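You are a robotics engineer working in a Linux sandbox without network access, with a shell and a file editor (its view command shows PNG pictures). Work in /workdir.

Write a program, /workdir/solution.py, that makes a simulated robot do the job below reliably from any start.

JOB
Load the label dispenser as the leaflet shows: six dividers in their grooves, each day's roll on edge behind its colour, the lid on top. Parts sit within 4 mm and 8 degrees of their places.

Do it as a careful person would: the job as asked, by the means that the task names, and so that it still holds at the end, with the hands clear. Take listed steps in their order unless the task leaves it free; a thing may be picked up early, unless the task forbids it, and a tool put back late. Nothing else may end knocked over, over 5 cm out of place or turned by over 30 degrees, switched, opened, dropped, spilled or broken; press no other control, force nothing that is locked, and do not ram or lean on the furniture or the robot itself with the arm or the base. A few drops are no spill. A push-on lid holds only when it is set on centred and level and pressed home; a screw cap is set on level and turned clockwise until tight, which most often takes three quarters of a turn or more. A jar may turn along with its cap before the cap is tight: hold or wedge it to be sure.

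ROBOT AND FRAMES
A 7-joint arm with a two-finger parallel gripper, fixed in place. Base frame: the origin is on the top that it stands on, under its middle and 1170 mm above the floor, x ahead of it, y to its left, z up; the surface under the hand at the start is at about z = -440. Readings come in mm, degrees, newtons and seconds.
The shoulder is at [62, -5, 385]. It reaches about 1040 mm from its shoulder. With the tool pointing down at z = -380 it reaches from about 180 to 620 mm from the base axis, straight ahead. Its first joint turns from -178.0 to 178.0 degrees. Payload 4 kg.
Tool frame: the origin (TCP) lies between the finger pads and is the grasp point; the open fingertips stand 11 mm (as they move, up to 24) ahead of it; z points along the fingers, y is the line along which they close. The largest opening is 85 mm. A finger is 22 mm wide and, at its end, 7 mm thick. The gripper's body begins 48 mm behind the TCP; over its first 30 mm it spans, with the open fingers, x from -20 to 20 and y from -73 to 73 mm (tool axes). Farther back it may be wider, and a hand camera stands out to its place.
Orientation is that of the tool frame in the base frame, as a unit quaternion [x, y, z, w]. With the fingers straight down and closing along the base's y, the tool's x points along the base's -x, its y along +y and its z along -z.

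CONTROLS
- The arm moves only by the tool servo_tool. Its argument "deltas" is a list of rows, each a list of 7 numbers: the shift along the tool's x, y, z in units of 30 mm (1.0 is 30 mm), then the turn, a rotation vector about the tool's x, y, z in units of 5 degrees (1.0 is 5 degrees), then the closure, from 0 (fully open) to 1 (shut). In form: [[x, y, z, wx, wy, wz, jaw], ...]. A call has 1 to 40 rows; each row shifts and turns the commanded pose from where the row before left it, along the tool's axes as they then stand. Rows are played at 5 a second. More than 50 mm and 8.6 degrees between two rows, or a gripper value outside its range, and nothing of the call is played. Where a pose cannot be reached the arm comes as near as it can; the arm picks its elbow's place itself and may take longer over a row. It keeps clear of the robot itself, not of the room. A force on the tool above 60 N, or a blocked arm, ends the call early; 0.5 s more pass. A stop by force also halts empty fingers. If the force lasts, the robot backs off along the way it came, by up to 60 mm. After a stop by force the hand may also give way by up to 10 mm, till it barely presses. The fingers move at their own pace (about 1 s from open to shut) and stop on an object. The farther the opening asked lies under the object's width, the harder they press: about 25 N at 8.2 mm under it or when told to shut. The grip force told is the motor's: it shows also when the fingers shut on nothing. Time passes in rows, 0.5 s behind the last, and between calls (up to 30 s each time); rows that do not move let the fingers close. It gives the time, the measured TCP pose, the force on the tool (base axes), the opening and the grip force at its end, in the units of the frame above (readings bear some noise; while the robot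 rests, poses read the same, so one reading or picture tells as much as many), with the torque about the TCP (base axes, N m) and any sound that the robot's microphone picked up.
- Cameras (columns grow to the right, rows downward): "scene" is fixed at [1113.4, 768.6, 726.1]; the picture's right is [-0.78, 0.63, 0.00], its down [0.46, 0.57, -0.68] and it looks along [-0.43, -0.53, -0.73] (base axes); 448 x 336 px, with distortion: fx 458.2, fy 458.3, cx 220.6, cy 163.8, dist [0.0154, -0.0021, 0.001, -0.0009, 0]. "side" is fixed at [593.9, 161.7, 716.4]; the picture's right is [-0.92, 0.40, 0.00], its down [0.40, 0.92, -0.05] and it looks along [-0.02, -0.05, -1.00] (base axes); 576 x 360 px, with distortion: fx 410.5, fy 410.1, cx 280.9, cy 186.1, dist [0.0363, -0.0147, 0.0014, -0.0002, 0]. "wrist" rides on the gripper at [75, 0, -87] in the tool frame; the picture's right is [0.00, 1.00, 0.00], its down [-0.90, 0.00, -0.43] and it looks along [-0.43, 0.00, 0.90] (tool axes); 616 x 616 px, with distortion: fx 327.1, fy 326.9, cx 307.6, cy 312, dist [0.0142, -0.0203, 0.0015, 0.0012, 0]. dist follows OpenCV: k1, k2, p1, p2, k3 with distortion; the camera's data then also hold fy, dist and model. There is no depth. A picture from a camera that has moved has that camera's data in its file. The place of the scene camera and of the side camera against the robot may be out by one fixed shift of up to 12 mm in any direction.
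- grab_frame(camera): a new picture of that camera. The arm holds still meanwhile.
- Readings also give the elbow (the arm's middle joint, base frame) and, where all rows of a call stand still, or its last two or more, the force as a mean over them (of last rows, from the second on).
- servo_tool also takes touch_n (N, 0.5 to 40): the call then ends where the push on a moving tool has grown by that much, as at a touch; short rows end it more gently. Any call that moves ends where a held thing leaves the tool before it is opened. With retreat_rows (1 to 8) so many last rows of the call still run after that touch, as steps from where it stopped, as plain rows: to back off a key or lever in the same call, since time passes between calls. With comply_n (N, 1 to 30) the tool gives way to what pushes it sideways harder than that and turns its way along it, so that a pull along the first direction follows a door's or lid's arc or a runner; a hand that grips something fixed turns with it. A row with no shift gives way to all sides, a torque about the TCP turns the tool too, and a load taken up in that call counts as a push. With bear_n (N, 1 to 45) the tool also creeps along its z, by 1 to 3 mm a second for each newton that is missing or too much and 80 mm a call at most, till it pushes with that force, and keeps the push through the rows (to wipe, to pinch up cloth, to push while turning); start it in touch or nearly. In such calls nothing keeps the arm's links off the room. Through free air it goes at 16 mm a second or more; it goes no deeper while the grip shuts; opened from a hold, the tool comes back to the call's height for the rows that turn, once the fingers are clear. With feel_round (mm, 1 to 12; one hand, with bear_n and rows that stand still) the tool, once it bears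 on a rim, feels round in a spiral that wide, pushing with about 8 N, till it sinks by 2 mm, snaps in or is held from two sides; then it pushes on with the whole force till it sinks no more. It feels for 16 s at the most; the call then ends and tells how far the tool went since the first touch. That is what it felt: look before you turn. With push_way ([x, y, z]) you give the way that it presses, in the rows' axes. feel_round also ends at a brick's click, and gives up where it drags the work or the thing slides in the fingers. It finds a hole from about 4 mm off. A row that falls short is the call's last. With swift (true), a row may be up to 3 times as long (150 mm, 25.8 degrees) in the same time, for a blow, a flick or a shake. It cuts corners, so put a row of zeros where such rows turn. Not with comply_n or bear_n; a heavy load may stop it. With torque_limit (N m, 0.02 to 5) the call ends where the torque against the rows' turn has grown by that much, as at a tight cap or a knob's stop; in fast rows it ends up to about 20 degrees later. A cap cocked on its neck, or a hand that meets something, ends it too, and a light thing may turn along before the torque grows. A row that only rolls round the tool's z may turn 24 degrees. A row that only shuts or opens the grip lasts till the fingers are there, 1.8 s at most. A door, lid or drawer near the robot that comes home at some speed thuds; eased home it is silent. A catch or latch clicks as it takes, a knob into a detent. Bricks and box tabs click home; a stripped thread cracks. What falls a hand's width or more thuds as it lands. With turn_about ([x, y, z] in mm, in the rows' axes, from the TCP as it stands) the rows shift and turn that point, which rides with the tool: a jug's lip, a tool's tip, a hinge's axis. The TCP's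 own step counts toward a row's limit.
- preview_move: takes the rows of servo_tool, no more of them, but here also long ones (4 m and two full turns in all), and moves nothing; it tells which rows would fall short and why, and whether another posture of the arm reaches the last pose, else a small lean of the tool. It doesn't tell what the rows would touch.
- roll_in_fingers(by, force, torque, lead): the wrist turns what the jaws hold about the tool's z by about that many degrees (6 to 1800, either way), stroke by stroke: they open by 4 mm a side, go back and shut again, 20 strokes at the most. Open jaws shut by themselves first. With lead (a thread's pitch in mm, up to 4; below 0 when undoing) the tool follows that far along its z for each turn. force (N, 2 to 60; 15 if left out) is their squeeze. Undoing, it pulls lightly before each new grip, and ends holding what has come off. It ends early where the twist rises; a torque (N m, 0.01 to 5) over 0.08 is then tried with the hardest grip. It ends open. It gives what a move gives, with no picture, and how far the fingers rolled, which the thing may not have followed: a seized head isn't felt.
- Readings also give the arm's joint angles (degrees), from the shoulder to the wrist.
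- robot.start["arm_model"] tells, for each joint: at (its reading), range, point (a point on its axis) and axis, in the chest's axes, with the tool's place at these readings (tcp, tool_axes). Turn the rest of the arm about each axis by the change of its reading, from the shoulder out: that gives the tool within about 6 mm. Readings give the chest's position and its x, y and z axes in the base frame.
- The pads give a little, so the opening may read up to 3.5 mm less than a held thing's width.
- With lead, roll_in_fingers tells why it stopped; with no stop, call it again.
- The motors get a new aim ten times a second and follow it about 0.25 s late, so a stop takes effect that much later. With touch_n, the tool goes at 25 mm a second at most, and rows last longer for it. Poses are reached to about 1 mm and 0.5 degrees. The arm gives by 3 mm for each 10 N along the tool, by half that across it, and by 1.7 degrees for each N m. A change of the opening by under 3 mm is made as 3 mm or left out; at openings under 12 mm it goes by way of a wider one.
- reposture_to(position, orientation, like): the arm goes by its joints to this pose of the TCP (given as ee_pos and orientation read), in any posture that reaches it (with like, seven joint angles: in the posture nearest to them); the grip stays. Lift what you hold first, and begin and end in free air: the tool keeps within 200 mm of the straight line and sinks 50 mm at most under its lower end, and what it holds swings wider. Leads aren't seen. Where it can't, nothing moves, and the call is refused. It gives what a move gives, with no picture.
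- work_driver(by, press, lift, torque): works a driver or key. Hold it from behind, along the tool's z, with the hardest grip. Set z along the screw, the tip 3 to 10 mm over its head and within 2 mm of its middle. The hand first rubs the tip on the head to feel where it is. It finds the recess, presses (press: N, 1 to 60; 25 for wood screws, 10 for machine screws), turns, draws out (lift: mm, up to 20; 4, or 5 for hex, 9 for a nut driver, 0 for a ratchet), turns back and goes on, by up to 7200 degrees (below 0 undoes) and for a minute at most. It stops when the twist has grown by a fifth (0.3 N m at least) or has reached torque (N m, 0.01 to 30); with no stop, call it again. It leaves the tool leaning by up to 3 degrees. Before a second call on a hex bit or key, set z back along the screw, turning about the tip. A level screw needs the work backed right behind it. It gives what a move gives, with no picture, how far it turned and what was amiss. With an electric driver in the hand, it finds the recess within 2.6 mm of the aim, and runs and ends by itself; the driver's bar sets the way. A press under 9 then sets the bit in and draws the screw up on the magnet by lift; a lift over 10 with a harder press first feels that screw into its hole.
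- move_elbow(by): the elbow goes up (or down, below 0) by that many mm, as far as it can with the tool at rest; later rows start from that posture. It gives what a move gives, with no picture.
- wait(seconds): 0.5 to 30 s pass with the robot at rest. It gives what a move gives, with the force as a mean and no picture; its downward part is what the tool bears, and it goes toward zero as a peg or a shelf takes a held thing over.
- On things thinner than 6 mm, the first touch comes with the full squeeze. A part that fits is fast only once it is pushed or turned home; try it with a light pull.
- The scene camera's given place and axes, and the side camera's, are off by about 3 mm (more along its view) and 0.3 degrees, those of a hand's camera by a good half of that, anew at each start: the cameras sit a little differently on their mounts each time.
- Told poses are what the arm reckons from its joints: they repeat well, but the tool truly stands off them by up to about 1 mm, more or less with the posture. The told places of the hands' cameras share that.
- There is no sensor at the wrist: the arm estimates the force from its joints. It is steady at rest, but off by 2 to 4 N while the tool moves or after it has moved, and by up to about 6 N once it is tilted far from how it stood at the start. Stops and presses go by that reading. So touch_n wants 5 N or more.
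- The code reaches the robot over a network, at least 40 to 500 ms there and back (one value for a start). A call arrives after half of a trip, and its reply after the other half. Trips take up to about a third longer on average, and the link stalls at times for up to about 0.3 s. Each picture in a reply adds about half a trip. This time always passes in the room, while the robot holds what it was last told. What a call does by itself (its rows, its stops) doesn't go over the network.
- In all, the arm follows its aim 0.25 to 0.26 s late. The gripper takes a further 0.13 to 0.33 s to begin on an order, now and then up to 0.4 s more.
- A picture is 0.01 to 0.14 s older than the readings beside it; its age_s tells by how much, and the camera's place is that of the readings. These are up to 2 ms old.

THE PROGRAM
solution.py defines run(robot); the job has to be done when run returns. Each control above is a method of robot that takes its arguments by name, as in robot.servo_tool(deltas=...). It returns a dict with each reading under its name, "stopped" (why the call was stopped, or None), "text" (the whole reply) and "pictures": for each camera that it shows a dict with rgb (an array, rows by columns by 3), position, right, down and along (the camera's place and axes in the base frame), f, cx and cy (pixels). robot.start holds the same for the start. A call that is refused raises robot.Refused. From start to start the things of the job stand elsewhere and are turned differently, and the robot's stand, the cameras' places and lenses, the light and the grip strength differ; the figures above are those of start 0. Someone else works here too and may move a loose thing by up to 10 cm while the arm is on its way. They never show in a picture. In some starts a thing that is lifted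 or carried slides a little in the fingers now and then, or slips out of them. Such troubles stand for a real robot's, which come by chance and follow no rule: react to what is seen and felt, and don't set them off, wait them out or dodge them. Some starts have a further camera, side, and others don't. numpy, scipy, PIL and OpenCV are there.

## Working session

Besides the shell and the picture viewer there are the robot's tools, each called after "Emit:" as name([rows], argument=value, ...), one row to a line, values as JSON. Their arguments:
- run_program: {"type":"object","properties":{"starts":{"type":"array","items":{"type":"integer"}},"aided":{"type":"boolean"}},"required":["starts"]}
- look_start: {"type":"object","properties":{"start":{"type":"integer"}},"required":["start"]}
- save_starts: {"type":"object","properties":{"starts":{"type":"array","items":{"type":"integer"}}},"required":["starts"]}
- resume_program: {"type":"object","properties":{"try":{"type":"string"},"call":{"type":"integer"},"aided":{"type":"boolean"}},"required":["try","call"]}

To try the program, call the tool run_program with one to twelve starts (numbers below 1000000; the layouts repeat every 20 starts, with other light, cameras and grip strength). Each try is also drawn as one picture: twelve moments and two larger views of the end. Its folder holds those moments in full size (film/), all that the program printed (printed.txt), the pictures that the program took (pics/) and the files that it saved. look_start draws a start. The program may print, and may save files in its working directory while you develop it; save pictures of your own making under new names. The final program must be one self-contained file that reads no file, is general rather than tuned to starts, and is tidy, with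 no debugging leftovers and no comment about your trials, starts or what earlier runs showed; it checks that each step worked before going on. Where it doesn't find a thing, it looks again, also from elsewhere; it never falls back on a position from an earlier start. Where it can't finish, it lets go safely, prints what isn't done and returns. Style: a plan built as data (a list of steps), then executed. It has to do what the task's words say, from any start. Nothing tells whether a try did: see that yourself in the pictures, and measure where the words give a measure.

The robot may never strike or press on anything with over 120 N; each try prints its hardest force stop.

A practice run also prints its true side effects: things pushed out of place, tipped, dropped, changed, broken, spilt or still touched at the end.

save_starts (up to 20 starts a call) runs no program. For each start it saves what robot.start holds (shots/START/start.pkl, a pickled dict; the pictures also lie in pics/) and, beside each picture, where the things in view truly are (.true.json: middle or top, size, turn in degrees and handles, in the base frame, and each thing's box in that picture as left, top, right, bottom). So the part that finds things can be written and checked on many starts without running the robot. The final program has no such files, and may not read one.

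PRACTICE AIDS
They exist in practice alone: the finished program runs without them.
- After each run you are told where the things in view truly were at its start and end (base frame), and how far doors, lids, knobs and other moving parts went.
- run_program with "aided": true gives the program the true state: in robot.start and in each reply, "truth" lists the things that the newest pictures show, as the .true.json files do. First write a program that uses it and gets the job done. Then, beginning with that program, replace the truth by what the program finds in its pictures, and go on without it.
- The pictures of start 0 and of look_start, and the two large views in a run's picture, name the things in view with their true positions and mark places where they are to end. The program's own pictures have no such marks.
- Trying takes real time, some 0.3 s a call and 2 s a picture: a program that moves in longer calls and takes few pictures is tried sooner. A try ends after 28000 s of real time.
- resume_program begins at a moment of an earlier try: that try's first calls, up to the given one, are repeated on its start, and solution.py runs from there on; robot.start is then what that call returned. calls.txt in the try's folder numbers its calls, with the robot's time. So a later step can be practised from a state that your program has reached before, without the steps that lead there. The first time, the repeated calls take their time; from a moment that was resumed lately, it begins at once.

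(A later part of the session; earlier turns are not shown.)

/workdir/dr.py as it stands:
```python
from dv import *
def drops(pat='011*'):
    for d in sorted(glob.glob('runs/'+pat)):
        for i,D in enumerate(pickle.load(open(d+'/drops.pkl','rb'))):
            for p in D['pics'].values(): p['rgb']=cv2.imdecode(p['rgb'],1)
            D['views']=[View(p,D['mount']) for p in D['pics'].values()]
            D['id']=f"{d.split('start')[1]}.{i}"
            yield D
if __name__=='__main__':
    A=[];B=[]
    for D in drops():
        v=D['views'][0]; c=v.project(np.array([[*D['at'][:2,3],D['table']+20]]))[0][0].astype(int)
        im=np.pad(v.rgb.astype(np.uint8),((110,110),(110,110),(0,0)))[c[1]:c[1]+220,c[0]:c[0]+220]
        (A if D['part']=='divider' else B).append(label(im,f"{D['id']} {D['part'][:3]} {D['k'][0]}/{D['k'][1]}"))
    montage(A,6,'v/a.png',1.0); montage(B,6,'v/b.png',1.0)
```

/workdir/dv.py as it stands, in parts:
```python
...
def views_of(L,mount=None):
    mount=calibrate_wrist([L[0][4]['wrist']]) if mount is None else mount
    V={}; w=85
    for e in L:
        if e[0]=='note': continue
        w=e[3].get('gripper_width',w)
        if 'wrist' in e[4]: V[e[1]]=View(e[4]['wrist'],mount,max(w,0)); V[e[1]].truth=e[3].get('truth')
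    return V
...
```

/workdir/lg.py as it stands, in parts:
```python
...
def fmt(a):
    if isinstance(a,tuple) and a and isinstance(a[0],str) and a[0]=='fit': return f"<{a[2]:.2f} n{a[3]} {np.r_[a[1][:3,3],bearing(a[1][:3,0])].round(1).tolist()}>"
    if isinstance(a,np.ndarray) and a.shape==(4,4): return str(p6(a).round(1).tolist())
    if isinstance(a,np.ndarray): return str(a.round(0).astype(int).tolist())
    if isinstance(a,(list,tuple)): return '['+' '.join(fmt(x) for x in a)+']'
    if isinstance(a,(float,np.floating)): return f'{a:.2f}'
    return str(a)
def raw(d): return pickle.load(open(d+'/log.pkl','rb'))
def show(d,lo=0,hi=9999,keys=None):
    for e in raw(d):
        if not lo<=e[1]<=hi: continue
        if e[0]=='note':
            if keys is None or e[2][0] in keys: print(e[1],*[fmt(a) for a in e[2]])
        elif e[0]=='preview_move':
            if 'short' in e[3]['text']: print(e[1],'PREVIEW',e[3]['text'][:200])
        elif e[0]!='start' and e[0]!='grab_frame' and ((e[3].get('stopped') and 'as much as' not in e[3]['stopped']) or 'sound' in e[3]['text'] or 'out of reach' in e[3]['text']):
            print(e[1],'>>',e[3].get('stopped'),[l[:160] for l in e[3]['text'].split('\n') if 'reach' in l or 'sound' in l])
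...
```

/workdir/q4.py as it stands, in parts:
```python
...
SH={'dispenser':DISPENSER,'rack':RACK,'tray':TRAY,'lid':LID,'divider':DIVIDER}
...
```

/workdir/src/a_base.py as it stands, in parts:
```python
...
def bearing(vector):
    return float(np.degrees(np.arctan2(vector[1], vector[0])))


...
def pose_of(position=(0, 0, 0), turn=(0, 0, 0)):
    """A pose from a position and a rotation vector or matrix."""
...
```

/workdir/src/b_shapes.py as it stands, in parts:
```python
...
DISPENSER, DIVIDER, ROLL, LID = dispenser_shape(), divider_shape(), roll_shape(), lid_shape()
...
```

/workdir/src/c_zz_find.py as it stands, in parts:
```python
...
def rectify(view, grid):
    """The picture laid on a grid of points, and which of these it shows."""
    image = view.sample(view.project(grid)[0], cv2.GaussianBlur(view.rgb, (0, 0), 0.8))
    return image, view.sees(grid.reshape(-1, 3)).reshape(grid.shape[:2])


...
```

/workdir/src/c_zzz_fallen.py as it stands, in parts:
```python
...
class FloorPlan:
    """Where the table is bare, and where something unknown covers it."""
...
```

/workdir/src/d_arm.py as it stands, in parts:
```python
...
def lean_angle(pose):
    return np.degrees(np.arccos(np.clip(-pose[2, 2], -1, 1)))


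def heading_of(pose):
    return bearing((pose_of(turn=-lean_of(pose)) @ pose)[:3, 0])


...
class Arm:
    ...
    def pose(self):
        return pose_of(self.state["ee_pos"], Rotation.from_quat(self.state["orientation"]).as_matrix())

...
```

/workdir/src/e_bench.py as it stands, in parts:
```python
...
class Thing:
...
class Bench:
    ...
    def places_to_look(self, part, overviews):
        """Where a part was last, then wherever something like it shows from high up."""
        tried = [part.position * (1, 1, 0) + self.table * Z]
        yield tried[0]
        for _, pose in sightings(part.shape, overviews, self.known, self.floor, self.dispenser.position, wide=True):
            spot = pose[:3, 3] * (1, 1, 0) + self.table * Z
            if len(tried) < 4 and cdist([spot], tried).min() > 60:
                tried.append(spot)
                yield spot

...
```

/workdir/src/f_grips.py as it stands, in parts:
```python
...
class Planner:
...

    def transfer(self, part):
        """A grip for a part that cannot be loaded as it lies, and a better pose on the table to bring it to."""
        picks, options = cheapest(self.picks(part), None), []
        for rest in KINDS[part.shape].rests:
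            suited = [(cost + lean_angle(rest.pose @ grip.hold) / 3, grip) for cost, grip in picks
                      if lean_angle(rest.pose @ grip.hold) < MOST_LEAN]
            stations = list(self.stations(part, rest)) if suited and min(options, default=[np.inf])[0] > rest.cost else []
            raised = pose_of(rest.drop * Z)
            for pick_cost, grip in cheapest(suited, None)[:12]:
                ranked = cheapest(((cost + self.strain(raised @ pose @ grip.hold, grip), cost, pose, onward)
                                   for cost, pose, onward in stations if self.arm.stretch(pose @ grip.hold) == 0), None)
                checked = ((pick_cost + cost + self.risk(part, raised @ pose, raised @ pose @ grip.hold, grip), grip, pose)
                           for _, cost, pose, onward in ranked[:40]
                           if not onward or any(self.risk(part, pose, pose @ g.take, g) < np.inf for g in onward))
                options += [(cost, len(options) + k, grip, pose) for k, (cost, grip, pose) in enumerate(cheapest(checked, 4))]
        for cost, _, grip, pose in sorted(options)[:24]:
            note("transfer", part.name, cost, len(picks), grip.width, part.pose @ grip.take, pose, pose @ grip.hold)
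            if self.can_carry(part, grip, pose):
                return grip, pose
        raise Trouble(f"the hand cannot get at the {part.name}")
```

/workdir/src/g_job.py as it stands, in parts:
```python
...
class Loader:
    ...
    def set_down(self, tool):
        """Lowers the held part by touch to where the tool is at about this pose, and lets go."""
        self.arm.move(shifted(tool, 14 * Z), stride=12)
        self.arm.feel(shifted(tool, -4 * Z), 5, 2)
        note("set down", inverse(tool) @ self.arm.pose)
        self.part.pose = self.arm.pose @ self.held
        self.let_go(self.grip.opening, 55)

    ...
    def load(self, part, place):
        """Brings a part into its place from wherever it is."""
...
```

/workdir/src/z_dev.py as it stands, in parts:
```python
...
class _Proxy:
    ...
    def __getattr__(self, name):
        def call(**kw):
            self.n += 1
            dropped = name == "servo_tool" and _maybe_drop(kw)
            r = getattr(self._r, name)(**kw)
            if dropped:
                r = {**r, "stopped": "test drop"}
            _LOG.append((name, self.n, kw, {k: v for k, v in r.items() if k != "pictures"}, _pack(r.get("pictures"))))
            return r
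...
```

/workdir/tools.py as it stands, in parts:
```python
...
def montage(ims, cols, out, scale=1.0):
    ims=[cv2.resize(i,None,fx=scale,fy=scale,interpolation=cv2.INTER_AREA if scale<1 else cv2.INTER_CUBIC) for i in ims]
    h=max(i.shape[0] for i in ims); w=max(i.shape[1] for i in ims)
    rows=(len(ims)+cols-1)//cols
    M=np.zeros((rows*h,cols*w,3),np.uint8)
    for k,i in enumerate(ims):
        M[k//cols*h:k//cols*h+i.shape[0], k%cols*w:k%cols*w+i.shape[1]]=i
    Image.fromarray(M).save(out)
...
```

Emit:
run_program(starts=[31,3,7,5], aided=true)

```text
start 31: the program ran to its end; ended at 1094 s after 391 calls; force stops 0; side effects: none; picture: runs/013_start31/film.png
truly, at the start (base frame, mm): label dispenser middle [253.0, -215.0, 35.0], turned -96.0 degrees; divider middle [154.0, -363.0, 36.0], turned -87.0 degrees; divider middle [156.0, -396.0, 36.0], turned -87.0 degrees; divider middle [158.0, -429.0, 36.0], turned -87.0 degrees; divider middle [159.0, -462.0, 36.0], turned -87.0 degrees; divider middle [161.0, -495.0, 36.0], turned -87.0 degrees; divider middle [163.0, -528.0, 36.0], turned -87.0 degrees; monday label roll middle [307.0, -29.0, 34.0], turned 179.0 degrees; tuesday label roll middle [309.0, 83.0, 34.0], turned 179.0 degrees; wednesday label roll middle [396.0, -2.0, 34.0], turned 179.0 degrees; thursday label roll middle [221.0, 56.0, 34.0], turned 179.0 degrees; friday label roll middle [308.0, 27.0, 34.0], turned 179.0 degrees; saturday label roll middle [397.0, 54.0, 34.0], turned 179.0 degrees; sunday label roll middle [220.0, 0.0, 34.0], turned 179.0 degrees; dispenser lid middle [395.0, -289.0, 18.0], turned -88.0 degrees; leaflet middle [558.0, -210.0, 133.0], turned -90.0 degrees
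truly, at the end (base frame, mm): label dispenser middle [253.0, -215.0, 35.0], turned -96.0 degrees; divider middle [261.0, -135.0, 35.0], turned -96.0 degrees; divider middle [257.0, -167.0, 35.0], turned -96.0 degrees; divider middle [254.0, -199.0, 35.0], turned 84.0 degrees; divider middle [250.0, -230.0, 35.0], turned -96.0 degrees; divider middle [247.0, -262.0, 35.0], turned -96.0 degrees; divider middle [245.0, -294.0, 35.0], turned 84.0 degrees; monday label roll middle [307.0, -29.0, 34.0], turned 179.0 degrees; tuesday label roll middle [309.0, 83.0, 34.0], turned 179.0 degrees; wednesday label roll middle [396.0, -2.0, 34.0], turned 179.0 degrees; thursday label roll middle [221.0, 56.0, 34.0], turned 179.0 degrees; friday label roll middle [308.0, 27.0, 34.0], turned 179.0 degrees; saturday label roll middle [397.0, 54.0, 34.0], turned 179.0 degrees; sunday label roll middle [220.0, 0.0, 34.0], turned 179.0 degrees; dispenser lid middle [395.0, -289.0, 18.0], turned -88.0 degrees; divider holder middle [158.0, -443.0, 9.0], turned -87.0 degrees
Trying to stand divider 2 in its groove: the arm stopped: test drop
Trying to stand divider 3 in its groove: the arm stopped: test drop
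Trying to stand divider 3 in its groove: the arm stopped: out of reach
Trying to stand divider 3 in its groove: the arm stopped: out of reach
Trying to stand divider 3 in its groove: the arm stopped: out of reach
Trying to stand divider 3 in its groove: the arm stopped: out of reach
Trying to stand divider 3 in its groove: the arm stopped: out of reach
Trying to stand divider 6 in its groove: the arm stopped: test drop
Trying to stand divider 6 in its groove: the arm stopped: out of reach
Trying to stand divider 6 in its groove: the arm stopped: out of reach
The dispenser is loaded and its lid is on.

start 3: the program ran to its end; ended at 1284 s after 454 calls; force stops 0; side effects: none; picture: runs/013_start3/film.png
truly, at the start (base frame, mm): label dispenser middle [599.0, 49.0, -405.0], turned 109.0 degrees; divider middle [533.0, 225.0, -404.0], turned 115.0 degrees; divider middle [518.0, 255.0, -404.0], turned 115.0 degrees; divider middle [504.0, 285.0, -404.0], turned 115.0 degrees; divider middle [490.0, 314.0, -404.0], turned 115.0 degrees; divider middle [476.0, 344.0, -404.0], turned 115.0 degrees; divider middle [462.0, 374.0, -404.0], turned 115.0 degrees; monday label roll middle [559.0, -134.0, -406.0], turned -1.0 degrees; tuesday label roll middle [557.0, -246.0, -406.0], turned -1.0 degrees; wednesday label roll middle [470.0, -161.0, -406.0], turned -1.0 degrees; thursday label roll middle [645.0, -219.0, -406.0], turned -1.0 degrees; friday label roll middle [558.0, -190.0, -406.0], turned -1.0 degrees; saturday label roll middle [469.0, -217.0, -406.0], turned -1.0 degrees; sunday label roll middle [646.0, -163.0, -406.0], turned -1.0 degrees; dispenser lid middle [461.0, 60.0, -422.0], turned 90.0 degrees
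truly, at the end (base frame, mm): label dispenser middle [600.0, 49.0, -405.0], turned 109.0 degrees; divider middle [626.0, -27.0, -405.0], turned 109.0 degrees; divider middle [616.0, 3.0, -405.0], turned 109.0 degrees; divider middle [328.0, 539.0, -438.0], turned 127.0 degrees; divider middle [595.0, 64.0, -405.0], turned 109.0 degrees; divider middle [366.0, -25.0, -438.0], turned -60.0 degrees; divider middle [549.0, 187.0, -435.0], turned 115.0 degrees; monday label roll middle [559.0, -134.0, -406.0], turned -1.0 degrees; tuesday label roll middle [557.0, -246.0, -406.0], turned -1.0 degrees; wednesday label roll middle [470.0, -161.0, -406.0], turned -1.0 degrees; thursday label roll middle [645.0, -219.0, -406.0], turned -1.0 degrees; friday label roll middle [558.0, -190.0, -406.0], turned -1.0 degrees; saturday label roll middle [469.0, -217.0, -406.0], turned -1.0 degrees; sunday label roll middle [646.0, -163.0, -406.0], turned -1.0 degrees; dispenser lid middle [461.0, 60.0, -422.0], turned 90.0 degrees; roll cradle middle [558.0, -190.0, -435.0], turned 89.0 degrees
truly, parts that move: syrup pump slides from 0 (shut) to 35 (open) mm: -0 at the start, -0 to -0 on the way, -0 at the end
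to stand divider 3 in its groove: the arm stopped: stopped in row 14: the arm was blocked (forearm on something outside); the commanded pose is now the measured one
Trying to stand divider 3 in its groove: the arm stopped: stopped in row 14: the held thing left the tool; the commanded pose is now the measured one
Trying to stand divider 3 in its groove: the arm stopped: stopped in row 8: the arm was blocked; the commanded pose is now the measured one
Trying to stand divider 3 in its groove: the arm stopped: stopped in row 4: the arm was blocked; the commanded pose is now the measured one
Trying to stand divider 3 in its groove: the arm stopped: stopped in row 4: the arm was blocked (forearm on something outside); the commanded pose is now the measured one
FAILED stand divider 3 in its groove
Trying to stand divider 5 in its groove: the arm stopped: test drop
Trying to stand divider 5 in its groove: the arm stopped: stopped in row 12: the arm was blocked (forearm on something outside); the commanded pose is now the measured one
Trying to stand divider 5 in its groove: the arm stopped: stopped in row 12: the arm was blocked (forearm on something outside); the commanded pose is now the measured one
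Trying to stand divider 5 in its groove: the arm stopped: stopped in row 13: the arm was blocked (forearm on something outside); the commanded pose is now the measured one
Trying to stand divider 5 in its groove: the arm stopped: stopped in row 13: the arm was blocked (forearm on something outside); the commanded pose is now the measured one
Trying to stand divider 5 in its groove: the arm stopped: stopped in row 33: the held thing left the tool; the commanded pose is now the measured one
Trying to stand divider 5 in its groove: the arm stopped: stopped in row 14: the held thing left the tool; the commanded pose is now the measured one
FAILED stand divider 5 in its groove
Trying to stand divider 6 in its groove: the arm stopped: test drop
Trying to stand divider 6 in its groove: the hand cannot get at the divider
Trying to stand divider 6 in its groove: the hand cannot get at the divider
Trying to stand divider 6 in its groove: the hand cannot get at the divider
Trying to stand divider 6 in its groove: the hand cannot get at the divider
Trying to stand divider 6 in its groove: the hand cannot get at the divider
Trying to stand divider 6 in its groove: the hand cannot get at the divider
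FAILED stand divider 6 in its groove
The dispenser is loaded and its lid is on.

start 7: the program ran to its end; ended at 1342 s after 442 calls; force stops 0; side effects: none; picture: runs/013_start7/film.png
truly, at the start (base frame, mm): label dispenser middle [260.0, -195.0, 35.0], turned -87.0 degrees; divider middle [252.0, -393.0, 36.0], turned -107.0 degrees; divider middle [242.0, -424.0, 36.0], turned -107.0 degrees; divider middle [232.0, -456.0, 36.0], turned -107.0 degrees; divider middle [223.0, -487.0, 36.0], turned -107.0 degrees; divider middle [213.0, -519.0, 36.0], turned -107.0 degrees; divider middle [203.0, -551.0, 36.0], turned -107.0 degrees; monday label roll middle [298.0, -9.0, 34.0], turned 177.0 degrees; tuesday label roll middle [303.0, 103.0, 34.0], turned 177.0 degrees; wednesday label roll middle [387.0, 15.0, 34.0], turned 177.0 degrees; thursday label roll middle [214.0, 79.0, 34.0], turned 177.0 degrees; friday label roll middle [300.0, 47.0, 34.0], turned 177.0 degrees; saturday label roll middle [390.0, 71.0, 34.0], turned 177.0 degrees; sunday label roll middle [211.0, 23.0, 34.0], turned 177.0 degrees; dispenser lid middle [389.0, -210.0, 18.0], turned -90.0 degrees; leaflet middle [562.0, -225.0, 133.0], turned -92.0 degrees
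truly, at the end (base frame, mm): label dispenser middle [259.0, -193.0, 35.0], turned -87.0 degrees; divider middle [255.0, -114.0, 35.0], turned -87.0 degrees; divider middle [256.0, -146.0, 35.0], turned -87.0 degrees; divider middle [258.0, -178.0, 35.0], turned 93.0 degrees; divider middle [261.0, -210.0, 35.0], turned -87.0 degrees; divider middle [279.0, -294.0, 45.0], turned -86.0 degrees; divider middle [264.0, -273.0, 35.0], turned -87.0 degrees; monday label roll middle [298.0, -9.0, 34.0], turned 177.0 degrees; tuesday label roll middle [303.0, 103.0, 34.0], turned 177.0 degrees; wednesday label roll middle [387.0, 15.0, 34.0], turned 177.0 degrees; thursday label roll middle [214.0, 79.0, 34.0], turned 177.0 degrees; friday label roll middle [300.0, 47.0, 34.0], turned 177.0 degrees; saturday label roll middle [390.0, 71.0, 34.0], turned 177.0 degrees; sunday label roll middle [211.0, 23.0, 34.0], turned 177.0 degrees; dispenser lid middle [389.0, -210.0, 18.0], turned -90.0 degrees; divider holder middle [227.0, -472.0, 9.0], turned -107.0 degrees
Trying to stand divider 1 in its groove: the arm stopped: test drop
Trying to stand divider 3 in its groove: the arm stopped: test drop
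Trying to stand divider 5 in its groove: the arm stopped: test drop
Trying to stand divider 5 in its groove: the fingers met something above the divider
Trying to stand divider 5 in its groove: the fingers met something above the divider
Trying to stand divider 5 in its groove: the fingers met something above the divider
Trying to stand divider 5 in its groove: the fingers missed the divider
Trying to stand divider 5 in its groove: the fingers missed the divider
Trying to stand divider 5 in its groove: the fingers missed the divider
FAILED stand divider 5 in its groove
The dispenser is loaded and its lid is on.

start 5: the program ran to its end; ended at 1294 s after 464 calls; force stops 6, the hardest at 81 N; side effects: none; picture: runs/013_start5/film.png
truly, at the start (base frame, mm): label dispenser middle [597.0, 56.0, -405.0], turned 94.0 degrees; divider middle [517.0, 240.0, -404.0], turned 74.0 degrees; divider middle [525.0, 271.0, -404.0], turned 74.0 degrees; divider middle [534.0, 303.0, -404.0], turned 74.0 degrees; divider middle [543.0, 335.0, -404.0], turned 74.0 degrees; divider middle [552.0, 367.0, -404.0], turned 74.0 degrees; divider middle [561.0, 399.0, -404.0], turned 74.0 degrees; monday label roll middle [547.0, -125.0, -406.0], turned -3.0 degrees; tuesday label roll middle [541.0, -236.0, -406.0], turned -3.0 degrees; wednesday label roll middle [458.0, -148.0, -406.0], turned -3.0 degrees; thursday label roll middle [631.0, -213.0, -406.0], turned -3.0 degrees; friday label roll middle [544.0, -180.0, -406.0], turned -3.0 degrees; saturday label roll middle [455.0, -204.0, -406.0], turned -3.0 degrees; sunday label roll middle [634.0, -157.0, -406.0], turned -3.0 degrees; dispenser lid middle [477.0, 52.0, -422.0], turned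 91.0 degrees
truly, at the end (base frame, mm): label dispenser middle [596.0, 67.0, -405.0], turned 93.0 degrees; divider middle [237.0, 386.0, -438.0], turned -14.0 degrees; divider middle [598.0, 19.0, -405.0], turned 93.0 degrees; divider middle [597.0, 51.0, -405.0], turned 93.0 degrees; divider middle [604.0, 185.0, -410.0], turned 93.0 degrees; divider middle [593.0, 115.0, -405.0], turned 93.0 degrees; divider middle [591.0, 147.0, -405.0], turned 93.0 degrees; monday label roll middle [547.0, -125.0, -406.0], turned -3.0 degrees; tuesday label roll middle [541.0, -236.0, -406.0], turned -3.0 degrees; wednesday label roll middle [458.0, -148.0, -406.0], turned -3.0 degrees; thursday label roll middle [631.0, -213.0, -406.0], turned -3.0 degrees; friday label roll middle [544.0, -180.0, -406.0], turned -3.0 degrees; saturday label roll middle [455.0, -204.0, -406.0], turned -3.0 degrees; sunday label roll middle [634.0, -157.0, -406.0], turned -3.0 degrees; dispenser lid middle [477.0, 52.0, -422.0], turned 91.0 degrees; divider holder middle [543.0, 333.0, -431.0], turned 74.0 degrees
Trying to stand divider 1 in its groove: the arm stopped: test drop
Trying to stand divider 1 in its groove: the arm stopped: stopped in row 22: the force on the tool passed its limit at 60 N (the readings are from after the stop); the commanded pose is now the measured one
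Trying to stand divider 1 in its groove: the arm stopped: stopped in row 22: the force on the tool passed its limit at 60 N (the readings are from after the stop); the commanded pose is now the measured one
Trying to stand divider 1 in its groove: the arm stopped: stopped in row 8: the force on the tool passed its limit at 81 N (the readings are from after the stop); the commanded pose is now the measured one
Trying to stand divider 1 in its groove: the arm stopped: stopped in row 24: the force on the tool passed its limit at 60 N (the readings are from after the stop); the commanded pose is now the measured one
Trying to stand divider 1 in its groove: the arm stopped: stopped in row 22: the force on the tool passed its limit at 60 N (the readings are from after the stop); the commanded pose is now the measured one
Trying to stand divider 1 in its groove: the arm stopped: stopped in row 22: the force on the tool passed its limit at 60 N (the readings are from after the stop); the commanded pose is now the measured one
FAILED stand divider 1 in its groove
Trying to stand divider 3 in its groove: the arm stopped: test drop
Trying to stand divider 4 in its groove: the arm stopped: test drop
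Trying to stand divider 4 in its groove: the fingers met something above the divider
Trying to stand divider 4 in its groove: the fingers met something above the divider
Trying to stand divider 4 in its groove: the fingers missed the divider
Trying to stand divider 4 in its groove: the fingers missed the divider
Trying to stand divider 4 in its groove: the fingers missed the divider
Trying to stand divider 4 in its groove: the hand cannot get at the divider
FAILED stand divider 4 in its groove
The dispenser is loaded and its lid is on.
```

```bash
cd /workdir && cat > rc.py <<'P'
from lg import *
def tl(T): return f"{T[:3,3].round().astype(int).tolist()} lean{lean_angle(T):.0f}>{bearing(T[:3,2]):.0f} hd{heading_of(T):.0f}"
def pp(T): return f"{T[:3,3].round().astype(int).tolist()} n{T[:3,0].round(2).tolist()} up{T[2,2]:.2f}"
d=glob.glob('runs/'+sys.argv[1].replace('/','_start'))[0]; lo,hi=(int(sys.argv[2]),int(sys.argv[3])) if len(sys.argv)>2 else (0,9999)
truth=[]; on=False; best=0
for e in raw(d):
    if e[0]!='note':
        if e[0]=='grab_frame' and e[3].get('truth'): truth=(e[3]['truth']+truth)[:80]
        if lo<=e[1]<=hi and e[0]=='servo_tool':
            s=e[3].get('stopped') or ''; r=[l[40:130] for l in e[3]['text'].split('\n') if 'out of reach' in l]
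            if (s and 'as much' not in s and 'test' not in s) or r:
                T=pose_of(e[3]['ee_pos'],Rotation.from_quat(e[3]['orientation']).as_matrix())
                print(e[1],'>>',s[8:75],r or '',len(e[2]['deltas']),tl(T),np.round([v for k,v in e[3].items() if 'joint' in k and 'angle' in k][0]).astype(int).tolist())
        continue
    n=e[2]
    if n[0]=='DROP' or n[0]=='TROUBLE': on=True
    if n[0]=='sighting': best=max(best,n[2])
    if not lo<=e[1]<=hi or not on: best=0 if n[0]=='located' else best; continue
    if n[0]=='located':
        t=min(truth,key=lambda t:np.linalg.norm(t['centre']-n[2][:3,3]),default=None)
        print(e[1],'located',n[1],pp(n[2]),f'credit {best:.2f}',t and f"err {(n[2][:3,3]-t['centre']).round().astype(int).tolist()}"); best=0
    elif n[0]=='transfer': last=n; 
    elif n[0]=='down':
        if 'last' in dir() and last: print(e[1],f'  transfer c{last[2]:.0f} n{last[3]} w{last[4]:.0f}',tl(last[5]),'->',pp(last[6]),tl(last[7])); last=None
        print(e[1],'  down',fmt(n[1]))
    elif n[0]=='TROUBLE':
        if 'last' in dir() and last: print(e[1],f'  (transfer c{last[2]:.0f} n{last[3]} w{last[4]:.0f}',tl(last[5]),'->',pp(last[6]),tl(last[7])); last=None
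        if 'arm stopped' not in n[1]: print(e[1],'TROUBLE',n[1])
    elif n[0] in('DROP','gripped','set down','forget'): print(e[1],' ',*[fmt(a) for a in n])
    elif n[0]=='loose': print(e[1],'  loose',f'{n[1][2]:.2f}',fmt(n[2]))
    elif n[0]=='check':
        if np.linalg.norm(n[3][:3,3])<3.5 and n[2][2]>.4: print(e[1],'OK'); on=False
P
python rc.py 013/31; python rc.py 013/7
```

```text
45   DROP divider 11 14
62 located divider [254, -167, 30] n[0.05, -0.51, 0.86] up0.42 credit 1.01 err [-1, 2, 0]
66   transfer c79 n16 w75 [264, -162, 51] lean25>-155 hd-112 -> [12, -274, 29] n[0.26, -0.97, 0.0] up1.00 [17, -289, 46] lean45>105 hd-75
66   down 1.02
69   gripped 74.90
72   loose 0.87 [-0.9, 0.0, -0.9, -0.1, 1.8, 0.6]
74   set down [-1.0, 0.2, -0.9, 0.1, -0.4, -0.2]
92 located divider [13, -274, 30] n[0.26, -0.97, -0.0] up1.00 credit 1.07 err [0, 1, 0]
96   down 0.81
97   gripped 2.90
114 OK
124   DROP divider 5 15
141 located divider [171, -345, 14] n[-0.01, -0.33, -0.94] up-0.32 credit 1.12 err [0, 1, -1]
145   transfer c142 n52 w75 [166, -355, 26] lean20>-92 hd-108 -> [102, -274, 1] n[-0.0, -0.0, -1.0] up0.00 [115, -266, 9] lean0>-150 hd30
145   down 0.30
146   gripped 74.90
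149   loose 0.70 [3.6, -0.1, 1.2, 0.9, 1.0, -0.5]
151   set down [-0.7, 0.8, -3.4, 0.0, -0.2, -0.4]
169 located divider [106, -271, 0] n[-0.0, -0.0, 1.0] up-0.00 credit 1.20 err [1, 2, -2]
173   transfer c95 n60 w75 [95, -278, 16] lean30>31 hd-149 -> [373, -123, 29] n[-0.0, -1.0, 0.0] up1.00 [373, -140, 42] lean60>90 hd90
173   down 0.58
176   gripped 74.90
180   loose 0.82 [-1.5, 0.0, -1.3, 0.2, 0.1, 0.2]
182   set down [0.3, -0.5, 0.0, -0.1, -0.1, -0.0]
200 located divider [372, -136, 0] n[0.0, -0.0, 1.0] up-0.00 credit 1.25 err [-1, 2, -2]
204   transfer c87 n18 w75 [372, -138, 16] lean45>90 hd90 -> [102, -273, 29] n[0.26, -0.97, 0.0] up1.00 [106, -289, 31] lean45>105 hd-75
204   down 0.36
207   gripped 74.90
210   loose 0.83 [-1.9, -0.2, -0.8, 0.4, 0.5, -0.5]
212   set down [-0.5, 0.6, -1.0, 0.2, 0.1, -0.1]
215 >>  ['rm can: row 12 (row 12: joint 6 at its end (1 is at the shoulder); short by 8.0 mm and 0.0'] 24 [119, -329, 412] lean44>106 hd-75 [-72, 36, 12, 71, 0, 117, 9]
216 >>  ['rm can: row 1 (row 1: joint 6 at its end (1 is at the shoulder); short by 18.0 mm and 0.0 '] 12 [119, -329, 414] lean44>106 hd-75 [-75, 36, 6, 71, 1, 118, 6]
217 >>  ['rm can: row 1 (row 1: joint 6 at its end (1 is at the shoulder); short by 16.0 mm and 0.0 '] 12 [118, -328, 417] lean44>106 hd-75 [-73, 36, 8, 71, 1, 118, 7]
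218 >>  ['rm can: row 1 (row 1: joint 6 at its end (1 is at the shoulder); short by 8.0 mm and 1.0 d'] 12 [118, -327, 424] lean43>106 hd-75 [-65, 35, 23, 71, -3, 117, 14]
219 >>  ['rm can: row 1 (row 1: joint 6 at its end (1 is at the shoulder); short by 5.0 mm and 0.0 d'] 11 [118, -326, 428] lean42>107 hd-75 [-69, 34, 16, 71, -1, 118, 10]
235 located divider [103, -274, 30] n[0.27, -0.96, -0.0] up1.00 credit 1.09 err [0, 2, 0]
239   down 0.68
240   gripped 2.90
257 OK
317   DROP divider 1 14
334 located divider [99, -591, 0] n[-0.0, 0.0, -1.0] up0.00 credit 1.14 err [0, 2, -2]
338   transfer c92 n73 w75 [102, -590, 16] lean30>20 hd-160 -> [252, -393, 30] n[0.97, 0.26, 0.0] up1.00 [237, -398, 27] lean60>15 hd15
338   down 0.63
341   gripped 74.90
344   loose 0.81 [1.8, 0.0, -2.2, 0.2, -0.1, -0.1]
346   set down [-0.5, -0.0, 0.6, 0.1, 0.0, -0.1]
353 >>  ['rm can: row 14 (row 14: joint 1 at its end (1 is at the shoulder); short by 20.0 mm and 3.'] 20 [182, -292, 433] lean0>-86 hd-81 [-175, -18, -84, 99, -18, 82, 12]
358 >>  ['rm can: row 13 (row 13: joint 1 at its end (1 is at the shoulder); short by 22.0 mm and 3.'] 20 [182, -290, 433] lean0>-14 hd-81 [-175, -16, -86, 99, -17, 82, 11]
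374 located divider [252, -392, 29] n[-0.97, -0.26, -0.0] up1.00 credit 0.96 err [0, 2, -1]
378   down 0.30
379   gripped 2.90
391 OK
25   DROP divider 9 16
42 located divider [264, -178, 23] n[0.02, -0.02, 1.0] up0.02 credit 0.94 err [1, 0, -2]
46   transfer c87 n87 w75 [265, -161, 40] lean44>-97 hd-95 -> [170, -255, 29] n[-0.87, -0.5, 0.0] up1.00 [156, -263, 46] lean45>30 hd-150
46   down 0.71
49   gripped 74.90
52   loose 0.86 [-0.7, 0.0, -2.6, -0.4, -0.2, -0.5]
54   set down [-0.3, 0.4, -0.7, 0.1, 0.1, -0.0]
72 located divider [169, -256, 29] n[-0.87, -0.49, 0.0] up1.00 credit 1.08 err [1, 0, -1]
76   down 1.13
77   gripped 2.60
89 OK
119   DROP divider 11 15
136 located divider [266, -175, 36] n[-0.07, -0.68, 0.73] up0.64 credit 0.93 err [0, 1, -2]
140   transfer c48 n28 w3 [308, -157, 57] lean50>-123 hd-15 -> [170, -255, 29] n[0.0, 1.0, 0.0] up1.00 [144, -255, 72] lean0>90 hd180
140   down 1.08
141   gripped 3.30
144   loose 0.63 [0.1, -0.8, -0.7, -0.3, 0.0, -0.1]
146   set down [0.1, -0.5, -4.2, -0.1, 0.0, -0.1]
164 located divider [173, -255, 29] n[0.01, -1.0, 0.0] up1.00 credit 1.08 err [0, 0, -1]
168   down 1.10
169   gripped 2.60
181 OK
211   DROP divider 10 15
228 located divider [280, -295, 44] n[0.06, -0.95, -0.31] up0.87 credit 0.98 err [0, 0, -1]
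232   down 7.71
233 TROUBLE the fingers met something above the divider
266 located divider [280, -294, 44] n[0.06, -0.95, -0.31] up0.87 credit 0.94 err [0, 0, -1]
270   down 13.68
271 TROUBLE the fingers met something above the divider
304 located divider [280, -294, 44] n[0.06, -0.95, -0.31] up0.87 credit 0.96 err [0, 0, -1]
308   down 7.25
309 TROUBLE the fingers met something above the divider
342 located divider [301, -133, 51] n[-0.99, -0.05, 0.11] up0.99 credit 0.95 err [44, 13, 16]
346   down 0.20
347   gripped 0.00
349 TROUBLE the fingers missed the divider
374 located divider [309, -142, 33] n[-0.97, -0.05, 0.24] up0.97 credit 0.69 err [53, 4, -2]
378   down 0.65
379   gripped 0.00
381 TROUBLE the fingers missed the divider
414 located divider [314, -220, 26] n[0.94, 0.05, -0.34] up0.94 credit 0.79 err [53, -10, -9]
418   down 0.46
419   gripped 0.00
421 TROUBLE the fingers missed the divider
429   down 0.62
430   gripped 2.60
442 OK
```

```bash
cd /workdir && python rc.py 013/3; echo; python rc.py 013/5
```

```text
63   DROP divider 3 15
80 located divider [516, 250, -421] n[-0.02, -0.01, -1.0] up-0.00 credit 1.10 err [-1, -1, -1]
84   transfer c135 n41 w75 [516, 250, -413] lean0>91 hd-65 -> [268, 408, -439] n[0.0, -0.0, -1.0] up0.00 [268, 408, -431] lean0>-30 hd-30
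84   down 0.69
85   gripped 74.80
87 >> in row 14: the arm was blocked (forearm on something outside); the   20 [328, 369, -336] lean1>140 hd-39 [64, 105, 16, 68, -70, 18, -38]
90   set down [-0.7, -1.1, -0.6, 0.2, 0.1, 0.2]
109 located divider [516, 251, -421] n[-0.02, -0.01, -1.0] up-0.00 credit 1.12 err [-1, -1, -1]
113   transfer c134 n41 w75 [516, 251, -413] lean0>142 hd-66 -> [268, 407, -439] n[0.0, -0.0, -1.0] up0.00 [268, 407, -431] lean0>-30 hd-30
113   down 0.44
114   gripped 74.80
116 >> in row 14: the arm was blocked (forearm on something outside); the   20 [320, 371, -336] lean1>161 hd-39 [64, 104, 14, 68, -65, 16, -42]
119   set down [0.3, -1.6, -0.6, 0.2, -0.0, 0.1]
138 located divider [516, 250, -421] n[-0.02, -0.0, -1.0] up-0.01 credit 1.09 err [-1, -1, -1]
142   transfer c134 n46 w75 [516, 250, -413] lean0>119 hd-66 -> [268, 408, -439] n[0.0, -0.0, -1.0] up0.00 [268, 408, -431] lean0>-30 hd-30
142   down 0.34
143   gripped 74.80
145 >> in row 14: the held thing left the tool; the commanded pose is now   20 [309, 380, -337] lean0>162 hd-36 [64, 104, 12, 68, -58, 14, -46]
147 >> in row 8: the arm was blocked; the commanded pose is now the measur  26 [314, 367, -107] lean1>-154 hd-38 [64, 73, 13, 99, -54, 15, -44]
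148 >> in row 4: the arm was blocked; the commanded pose is now the measur  21 [317, 360, -82] lean1>-154 hd-39 [64, 70, 14, 102, -54, 17, -45]
149 >> in row 4: the arm was blocked (forearm on something outside); the c  21 [329, 353, -49] lean1>-120 hd-40 [65, 65, 18, 104, -52, 20, -47]
156   down 1.58
157   gripped 2.70
169 OK
179   DROP divider 5 15
196 located divider [473, 255, -426] n[0.24, 0.12, -0.96] up0.10 credit 1.21 err [0, -1, -1]
200   transfer c174 n78 w75 [464, 258, -412] lean17>81 hd-40 -> [358, -253, -439] n[0.0, 0.0, -1.0] up0.00 [355, -259, -424] lean15>-120 hd60
200   down 0.47
201   gripped 74.80
204   loose 0.77 [0.6, 0.0, -1.8, -0.2, -0.9, 0.6]
206   set down [-0.2, -0.1, -1.1, 0.0, 0.1, 0.1]
224 located divider [359, -252, -441] n[0.0, 0.0, 1.0] up-0.00 credit 1.10 err [-1, 0, -3]
229   transfer c227 n11 w75 [355, -258, -426] lean15>-120 hd60 -> [389, 436, -440] n[0.0, 0.0, 1.0] up0.00 [396, 436, -425] lean15>0 hd180
229   down 0.63
232   gripped 74.80
235   loose 0.74 [-2.7, -0.1, -1.1, -0.0, -0.3, -0.0]
237   set down [-4.6, 3.0, -7.4, -0.2, 1.8, -0.0]
250 >> in row 12: the arm was blocked (forearm on something outside); the   13 [300, 438, 1] lean0>-59 hd62 [64, 60, 5, 94, -8, 26, 7]
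261 >> in row 12: the arm was blocked (forearm on something outside); the   13 [292, 439, 1] lean0>-149 hd62 [62, 60, 1, 95, -1, 25, 2]
272 >> in row 13: the arm was blocked (forearm on something outside); the   13 [276, 446, 2] lean0>-31 hd64 [64, 60, -1, 96, 2, 25, -2]
283 >> in row 13: the arm was blocked (forearm on something outside); the   13 [270, 446, 2] lean0>-12 hd65 [62, 60, -4, 96, 10, 24, -8]
299 located divider [390, 439, -441] n[0.0, 0.0, 1.0] up0.00 credit 1.11 err [-1, -1, -3]
303   transfer c205 n2 w60 [390, 444, -421] lean15>90 hd90 -> [358, -104, -440] n[-0.0, -0.0, 1.0] up0.00 [361, -110, -420] lean15>-60 hd-60
303   down 1.15
306   gripped 60.10
308 >> in row 33: the held thing left the tool; the commanded pose is now   33 [359, -110, -381] lean15>-60 hd-60 [-10, 115, -1, 88, -22, -34, -30]
325 located divider [363, -105, -441] n[0.0, 0.0, 1.0] up-0.00 credit 1.27 err [-1, -1, -3]
330   transfer c156 n65 w75 [363, -105, -428] lean0>-129 hd30 -> [359, -13, -440] n[-0.0, -0.0, 1.0] up0.00 [359, -13, -427] lean0>30 hd30
330   down 0.31
333   gripped 74.80
335 >> in row 14: the held thing left the tool; the commanded pose is now   14 [358, -13, -388] lean0>177 hd30 [-2, 112, 1, 84, 3, -16, 29]
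343   down 0.46
344   gripped 2.70
346   DROP divider 10 15
363   forget divider <0.17 n270 [365.8, -109.6, -440.2, -6.9]>
363 located divider [548, 186, -435] n[-0.04, 0.07, -1.0] up0.08 credit 1.14 err [-1, -1, 0]
364 TROUBLE the hand cannot get at the divider
381 located divider [548, 186, -436] n[-0.03, 0.06, -1.0] up0.07 credit 1.21 err [-1, -1, -1]
382 TROUBLE the hand cannot get at the divider
399 located divider [548, 186, -436] n[-0.03, 0.06, -1.0] up0.07 credit 1.22 err [-1, -1, -1]
400 TROUBLE the hand cannot get at the divider
417 located divider [548, 186, -435] n[-0.03, 0.06, -1.0] up0.07 credit 1.22 err [-1, -1, 0]
418 TROUBLE the hand cannot get at the divider
435 located divider [548, 186, -435] n[-0.03, 0.06, -1.0] up0.07 credit 1.22 err [-1, -1, 0]
436 TROUBLE the hand cannot get at the divider
452 located divider [548, 186, -436] n[-0.03, 0.06, -1.0] up0.07 credit 1.23 err [-1, -1, -1]
453 TROUBLE the hand cannot get at the divider

23   DROP divider 9 16
40 located divider [609, 32, -422] n[0.25, 0.03, -0.97] up0.20 credit 0.88 err [0, 0, -1]
44   transfer c155 n38 w60 [612, 45, -404] lean15>6 hd-120 -> [417, 386, -440] n[-0.0, 0.0, -1.0] up0.00 [414, 372, -423] lean0>165 hd75
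44   down 1.00
45   gripped 59.90
48   loose 0.75 [3.4, 0.7, 1.6, -0.6, -0.2, 4.4]
50   set down [0.6, 0.5, -1.0, -0.2, -0.1, -0.2]
68 located divider [420, 387, -440] n[0.0, 0.0, 1.0] up0.00 credit 1.25 err [0, 0, -2]
72   transfer c179 n12 w75 [412, 389, -425] lean15>-16 hd164 -> [237, 386, -440] n[-0.0, 0.0, 1.0] up0.00 [245, 384, -425] lean15>165 hd-15
72   down 0.87
75   gripped 74.80
78   loose 0.84 [-2.3, -0.1, -1.5, -0.6, -0.3, 0.2]
80   set down [-0.6, 0.2, -1.0, -0.1, 0.3, 0.1]
91 >> in row 22: the force on the tool passed its limit at 60 N (the read  22 [246, 370, -27] lean3>149 hd65 [55, 61, -9, 111, 30, 10, -23]
100 >> in row 22: the force on the tool passed its limit at 60 N (the read  22 [246, 369, -20] lean2>144 hd65 [56, 60, -8, 111, 27, 10, -21]
111 >> in row 8: the force on the tool passed its limit at 81 N (the readi  13 [245, 363, 28] lean1>-87 hd63 [57, 53, -9, 112, 26, 18, -24]
120 >> in row 24: the force on the tool passed its limit at 60 N (the read  26 [245, 369, -56] lean4>148 hd65 [55, 65, -7, 109, 26, 6, -19]
129 >> in row 22: the force on the tool passed its limit at 60 N (the read  22 [246, 368, -21] lean2>146 hd65 [57, 60, -6, 111, 23, 10, -18]
138 >> in row 22: the force on the tool passed its limit at 60 N (the read  22 [247, 370, -22] lean2>131 hd65 [57, 60, -6, 112, 21, 8, -16]
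145   down 0.58
146   gripped 2.80
158 OK
168   DROP divider 2 15
185 located divider [538, 305, -404] n[0.27, 0.96, -0.1] up0.99 credit 0.99 err [0, -1, 0]
189   down 0.40
190   gripped 2.80
202 OK
212   DROP divider 8 15
229 located divider [602, 181, -411] n[-0.05, 0.96, 0.29] up0.96 credit 1.11 err [0, 0, 0]
233   down 6.73
234 TROUBLE the fingers met something above the divider
251 located divider [602, 181, -411] n[-0.04, 0.95, 0.32] up0.95 credit 1.07 err [0, -1, 0]
255   down 9.54
256 TROUBLE the fingers met something above the divider
273 located divider [602, 181, -411] n[-0.04, 0.95, 0.31] up0.95 credit 1.11 err [0, -1, 0]
277   down 2.38
278   gripped 13.20
280 TROUBLE the fingers missed the divider
321 located divider [603, 183, -409] n[-0.06, 0.97, 0.22] up0.98 credit 1.09 err [0, 0, 1]
325   down 0.98
326   gripped 11.50
328 TROUBLE the fingers missed the divider
369 located divider [611, 184, -404] n[-0.05, 0.99, 0.14] up0.00 credit 1.06 err [8, 0, 6]
373   transfer c286 n6 w3 [592, 178, -367] lean8>91 hd-177 -> [357, -206, -403] n[-0.26, -0.97, 0.0] up-0.00 [375, -211, -366] lean0>-180 hd-15
373   down 1.14
374   gripped 7.30
376 TROUBLE the fingers missed the divider
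417 located divider [596, 185, -402] n[-0.06, 1.0, 0.06] up0.02 credit 1.11 err [-8, 0, 8]
418 TROUBLE the hand cannot get at the divider
426   down 1.00
427   gripped 2.80
439 OK
```

```bash
cd /workdir && cat > fl.py <<'P'
from q4 import *
ims=[]
for a in sys.argv[1:]:
    run,n=a.split(':'); L=load('runs/'+run.replace('/','_start')); V=views_of(L); n=int(n)
    e=[e for e in L if e[0]=='note' and e[2][0]=='located' and e[1]==n][0]
    th=[Thing(k,SH.get(k,ROLL),p) for k,p in e[2][3]]
    vs=[v for k,v in V.items() if k<=n][-8:]
    fl=FloorPlan(vs,th,th[0].position)
    im=np.dstack([fl.depth*3,fl.room*2,fl.clutter*300]).clip(0,255).astype(np.uint8)
    ims+=[cv2.resize(vs[0].rgb.astype(np.uint8),(484,484)),cv2.resize(rectify(vs[0],fl.grid)[0].astype(np.uint8),(484,484)),cv2.resize(im,(484,484))]
montage(ims,3,'v/a.png',0.9)
P
python fl.py 013/3:325 013/5:68; python - <<'P'
from tools import *
from PIL import Image
ims=[np.array(Image.open(f'shots/{s}/pics/000_scene.png').convert('RGB')) for s in (3,5,2,16)]
montage(ims,2,'v/b.png',1.5)
P
```

```text
(no output)
```

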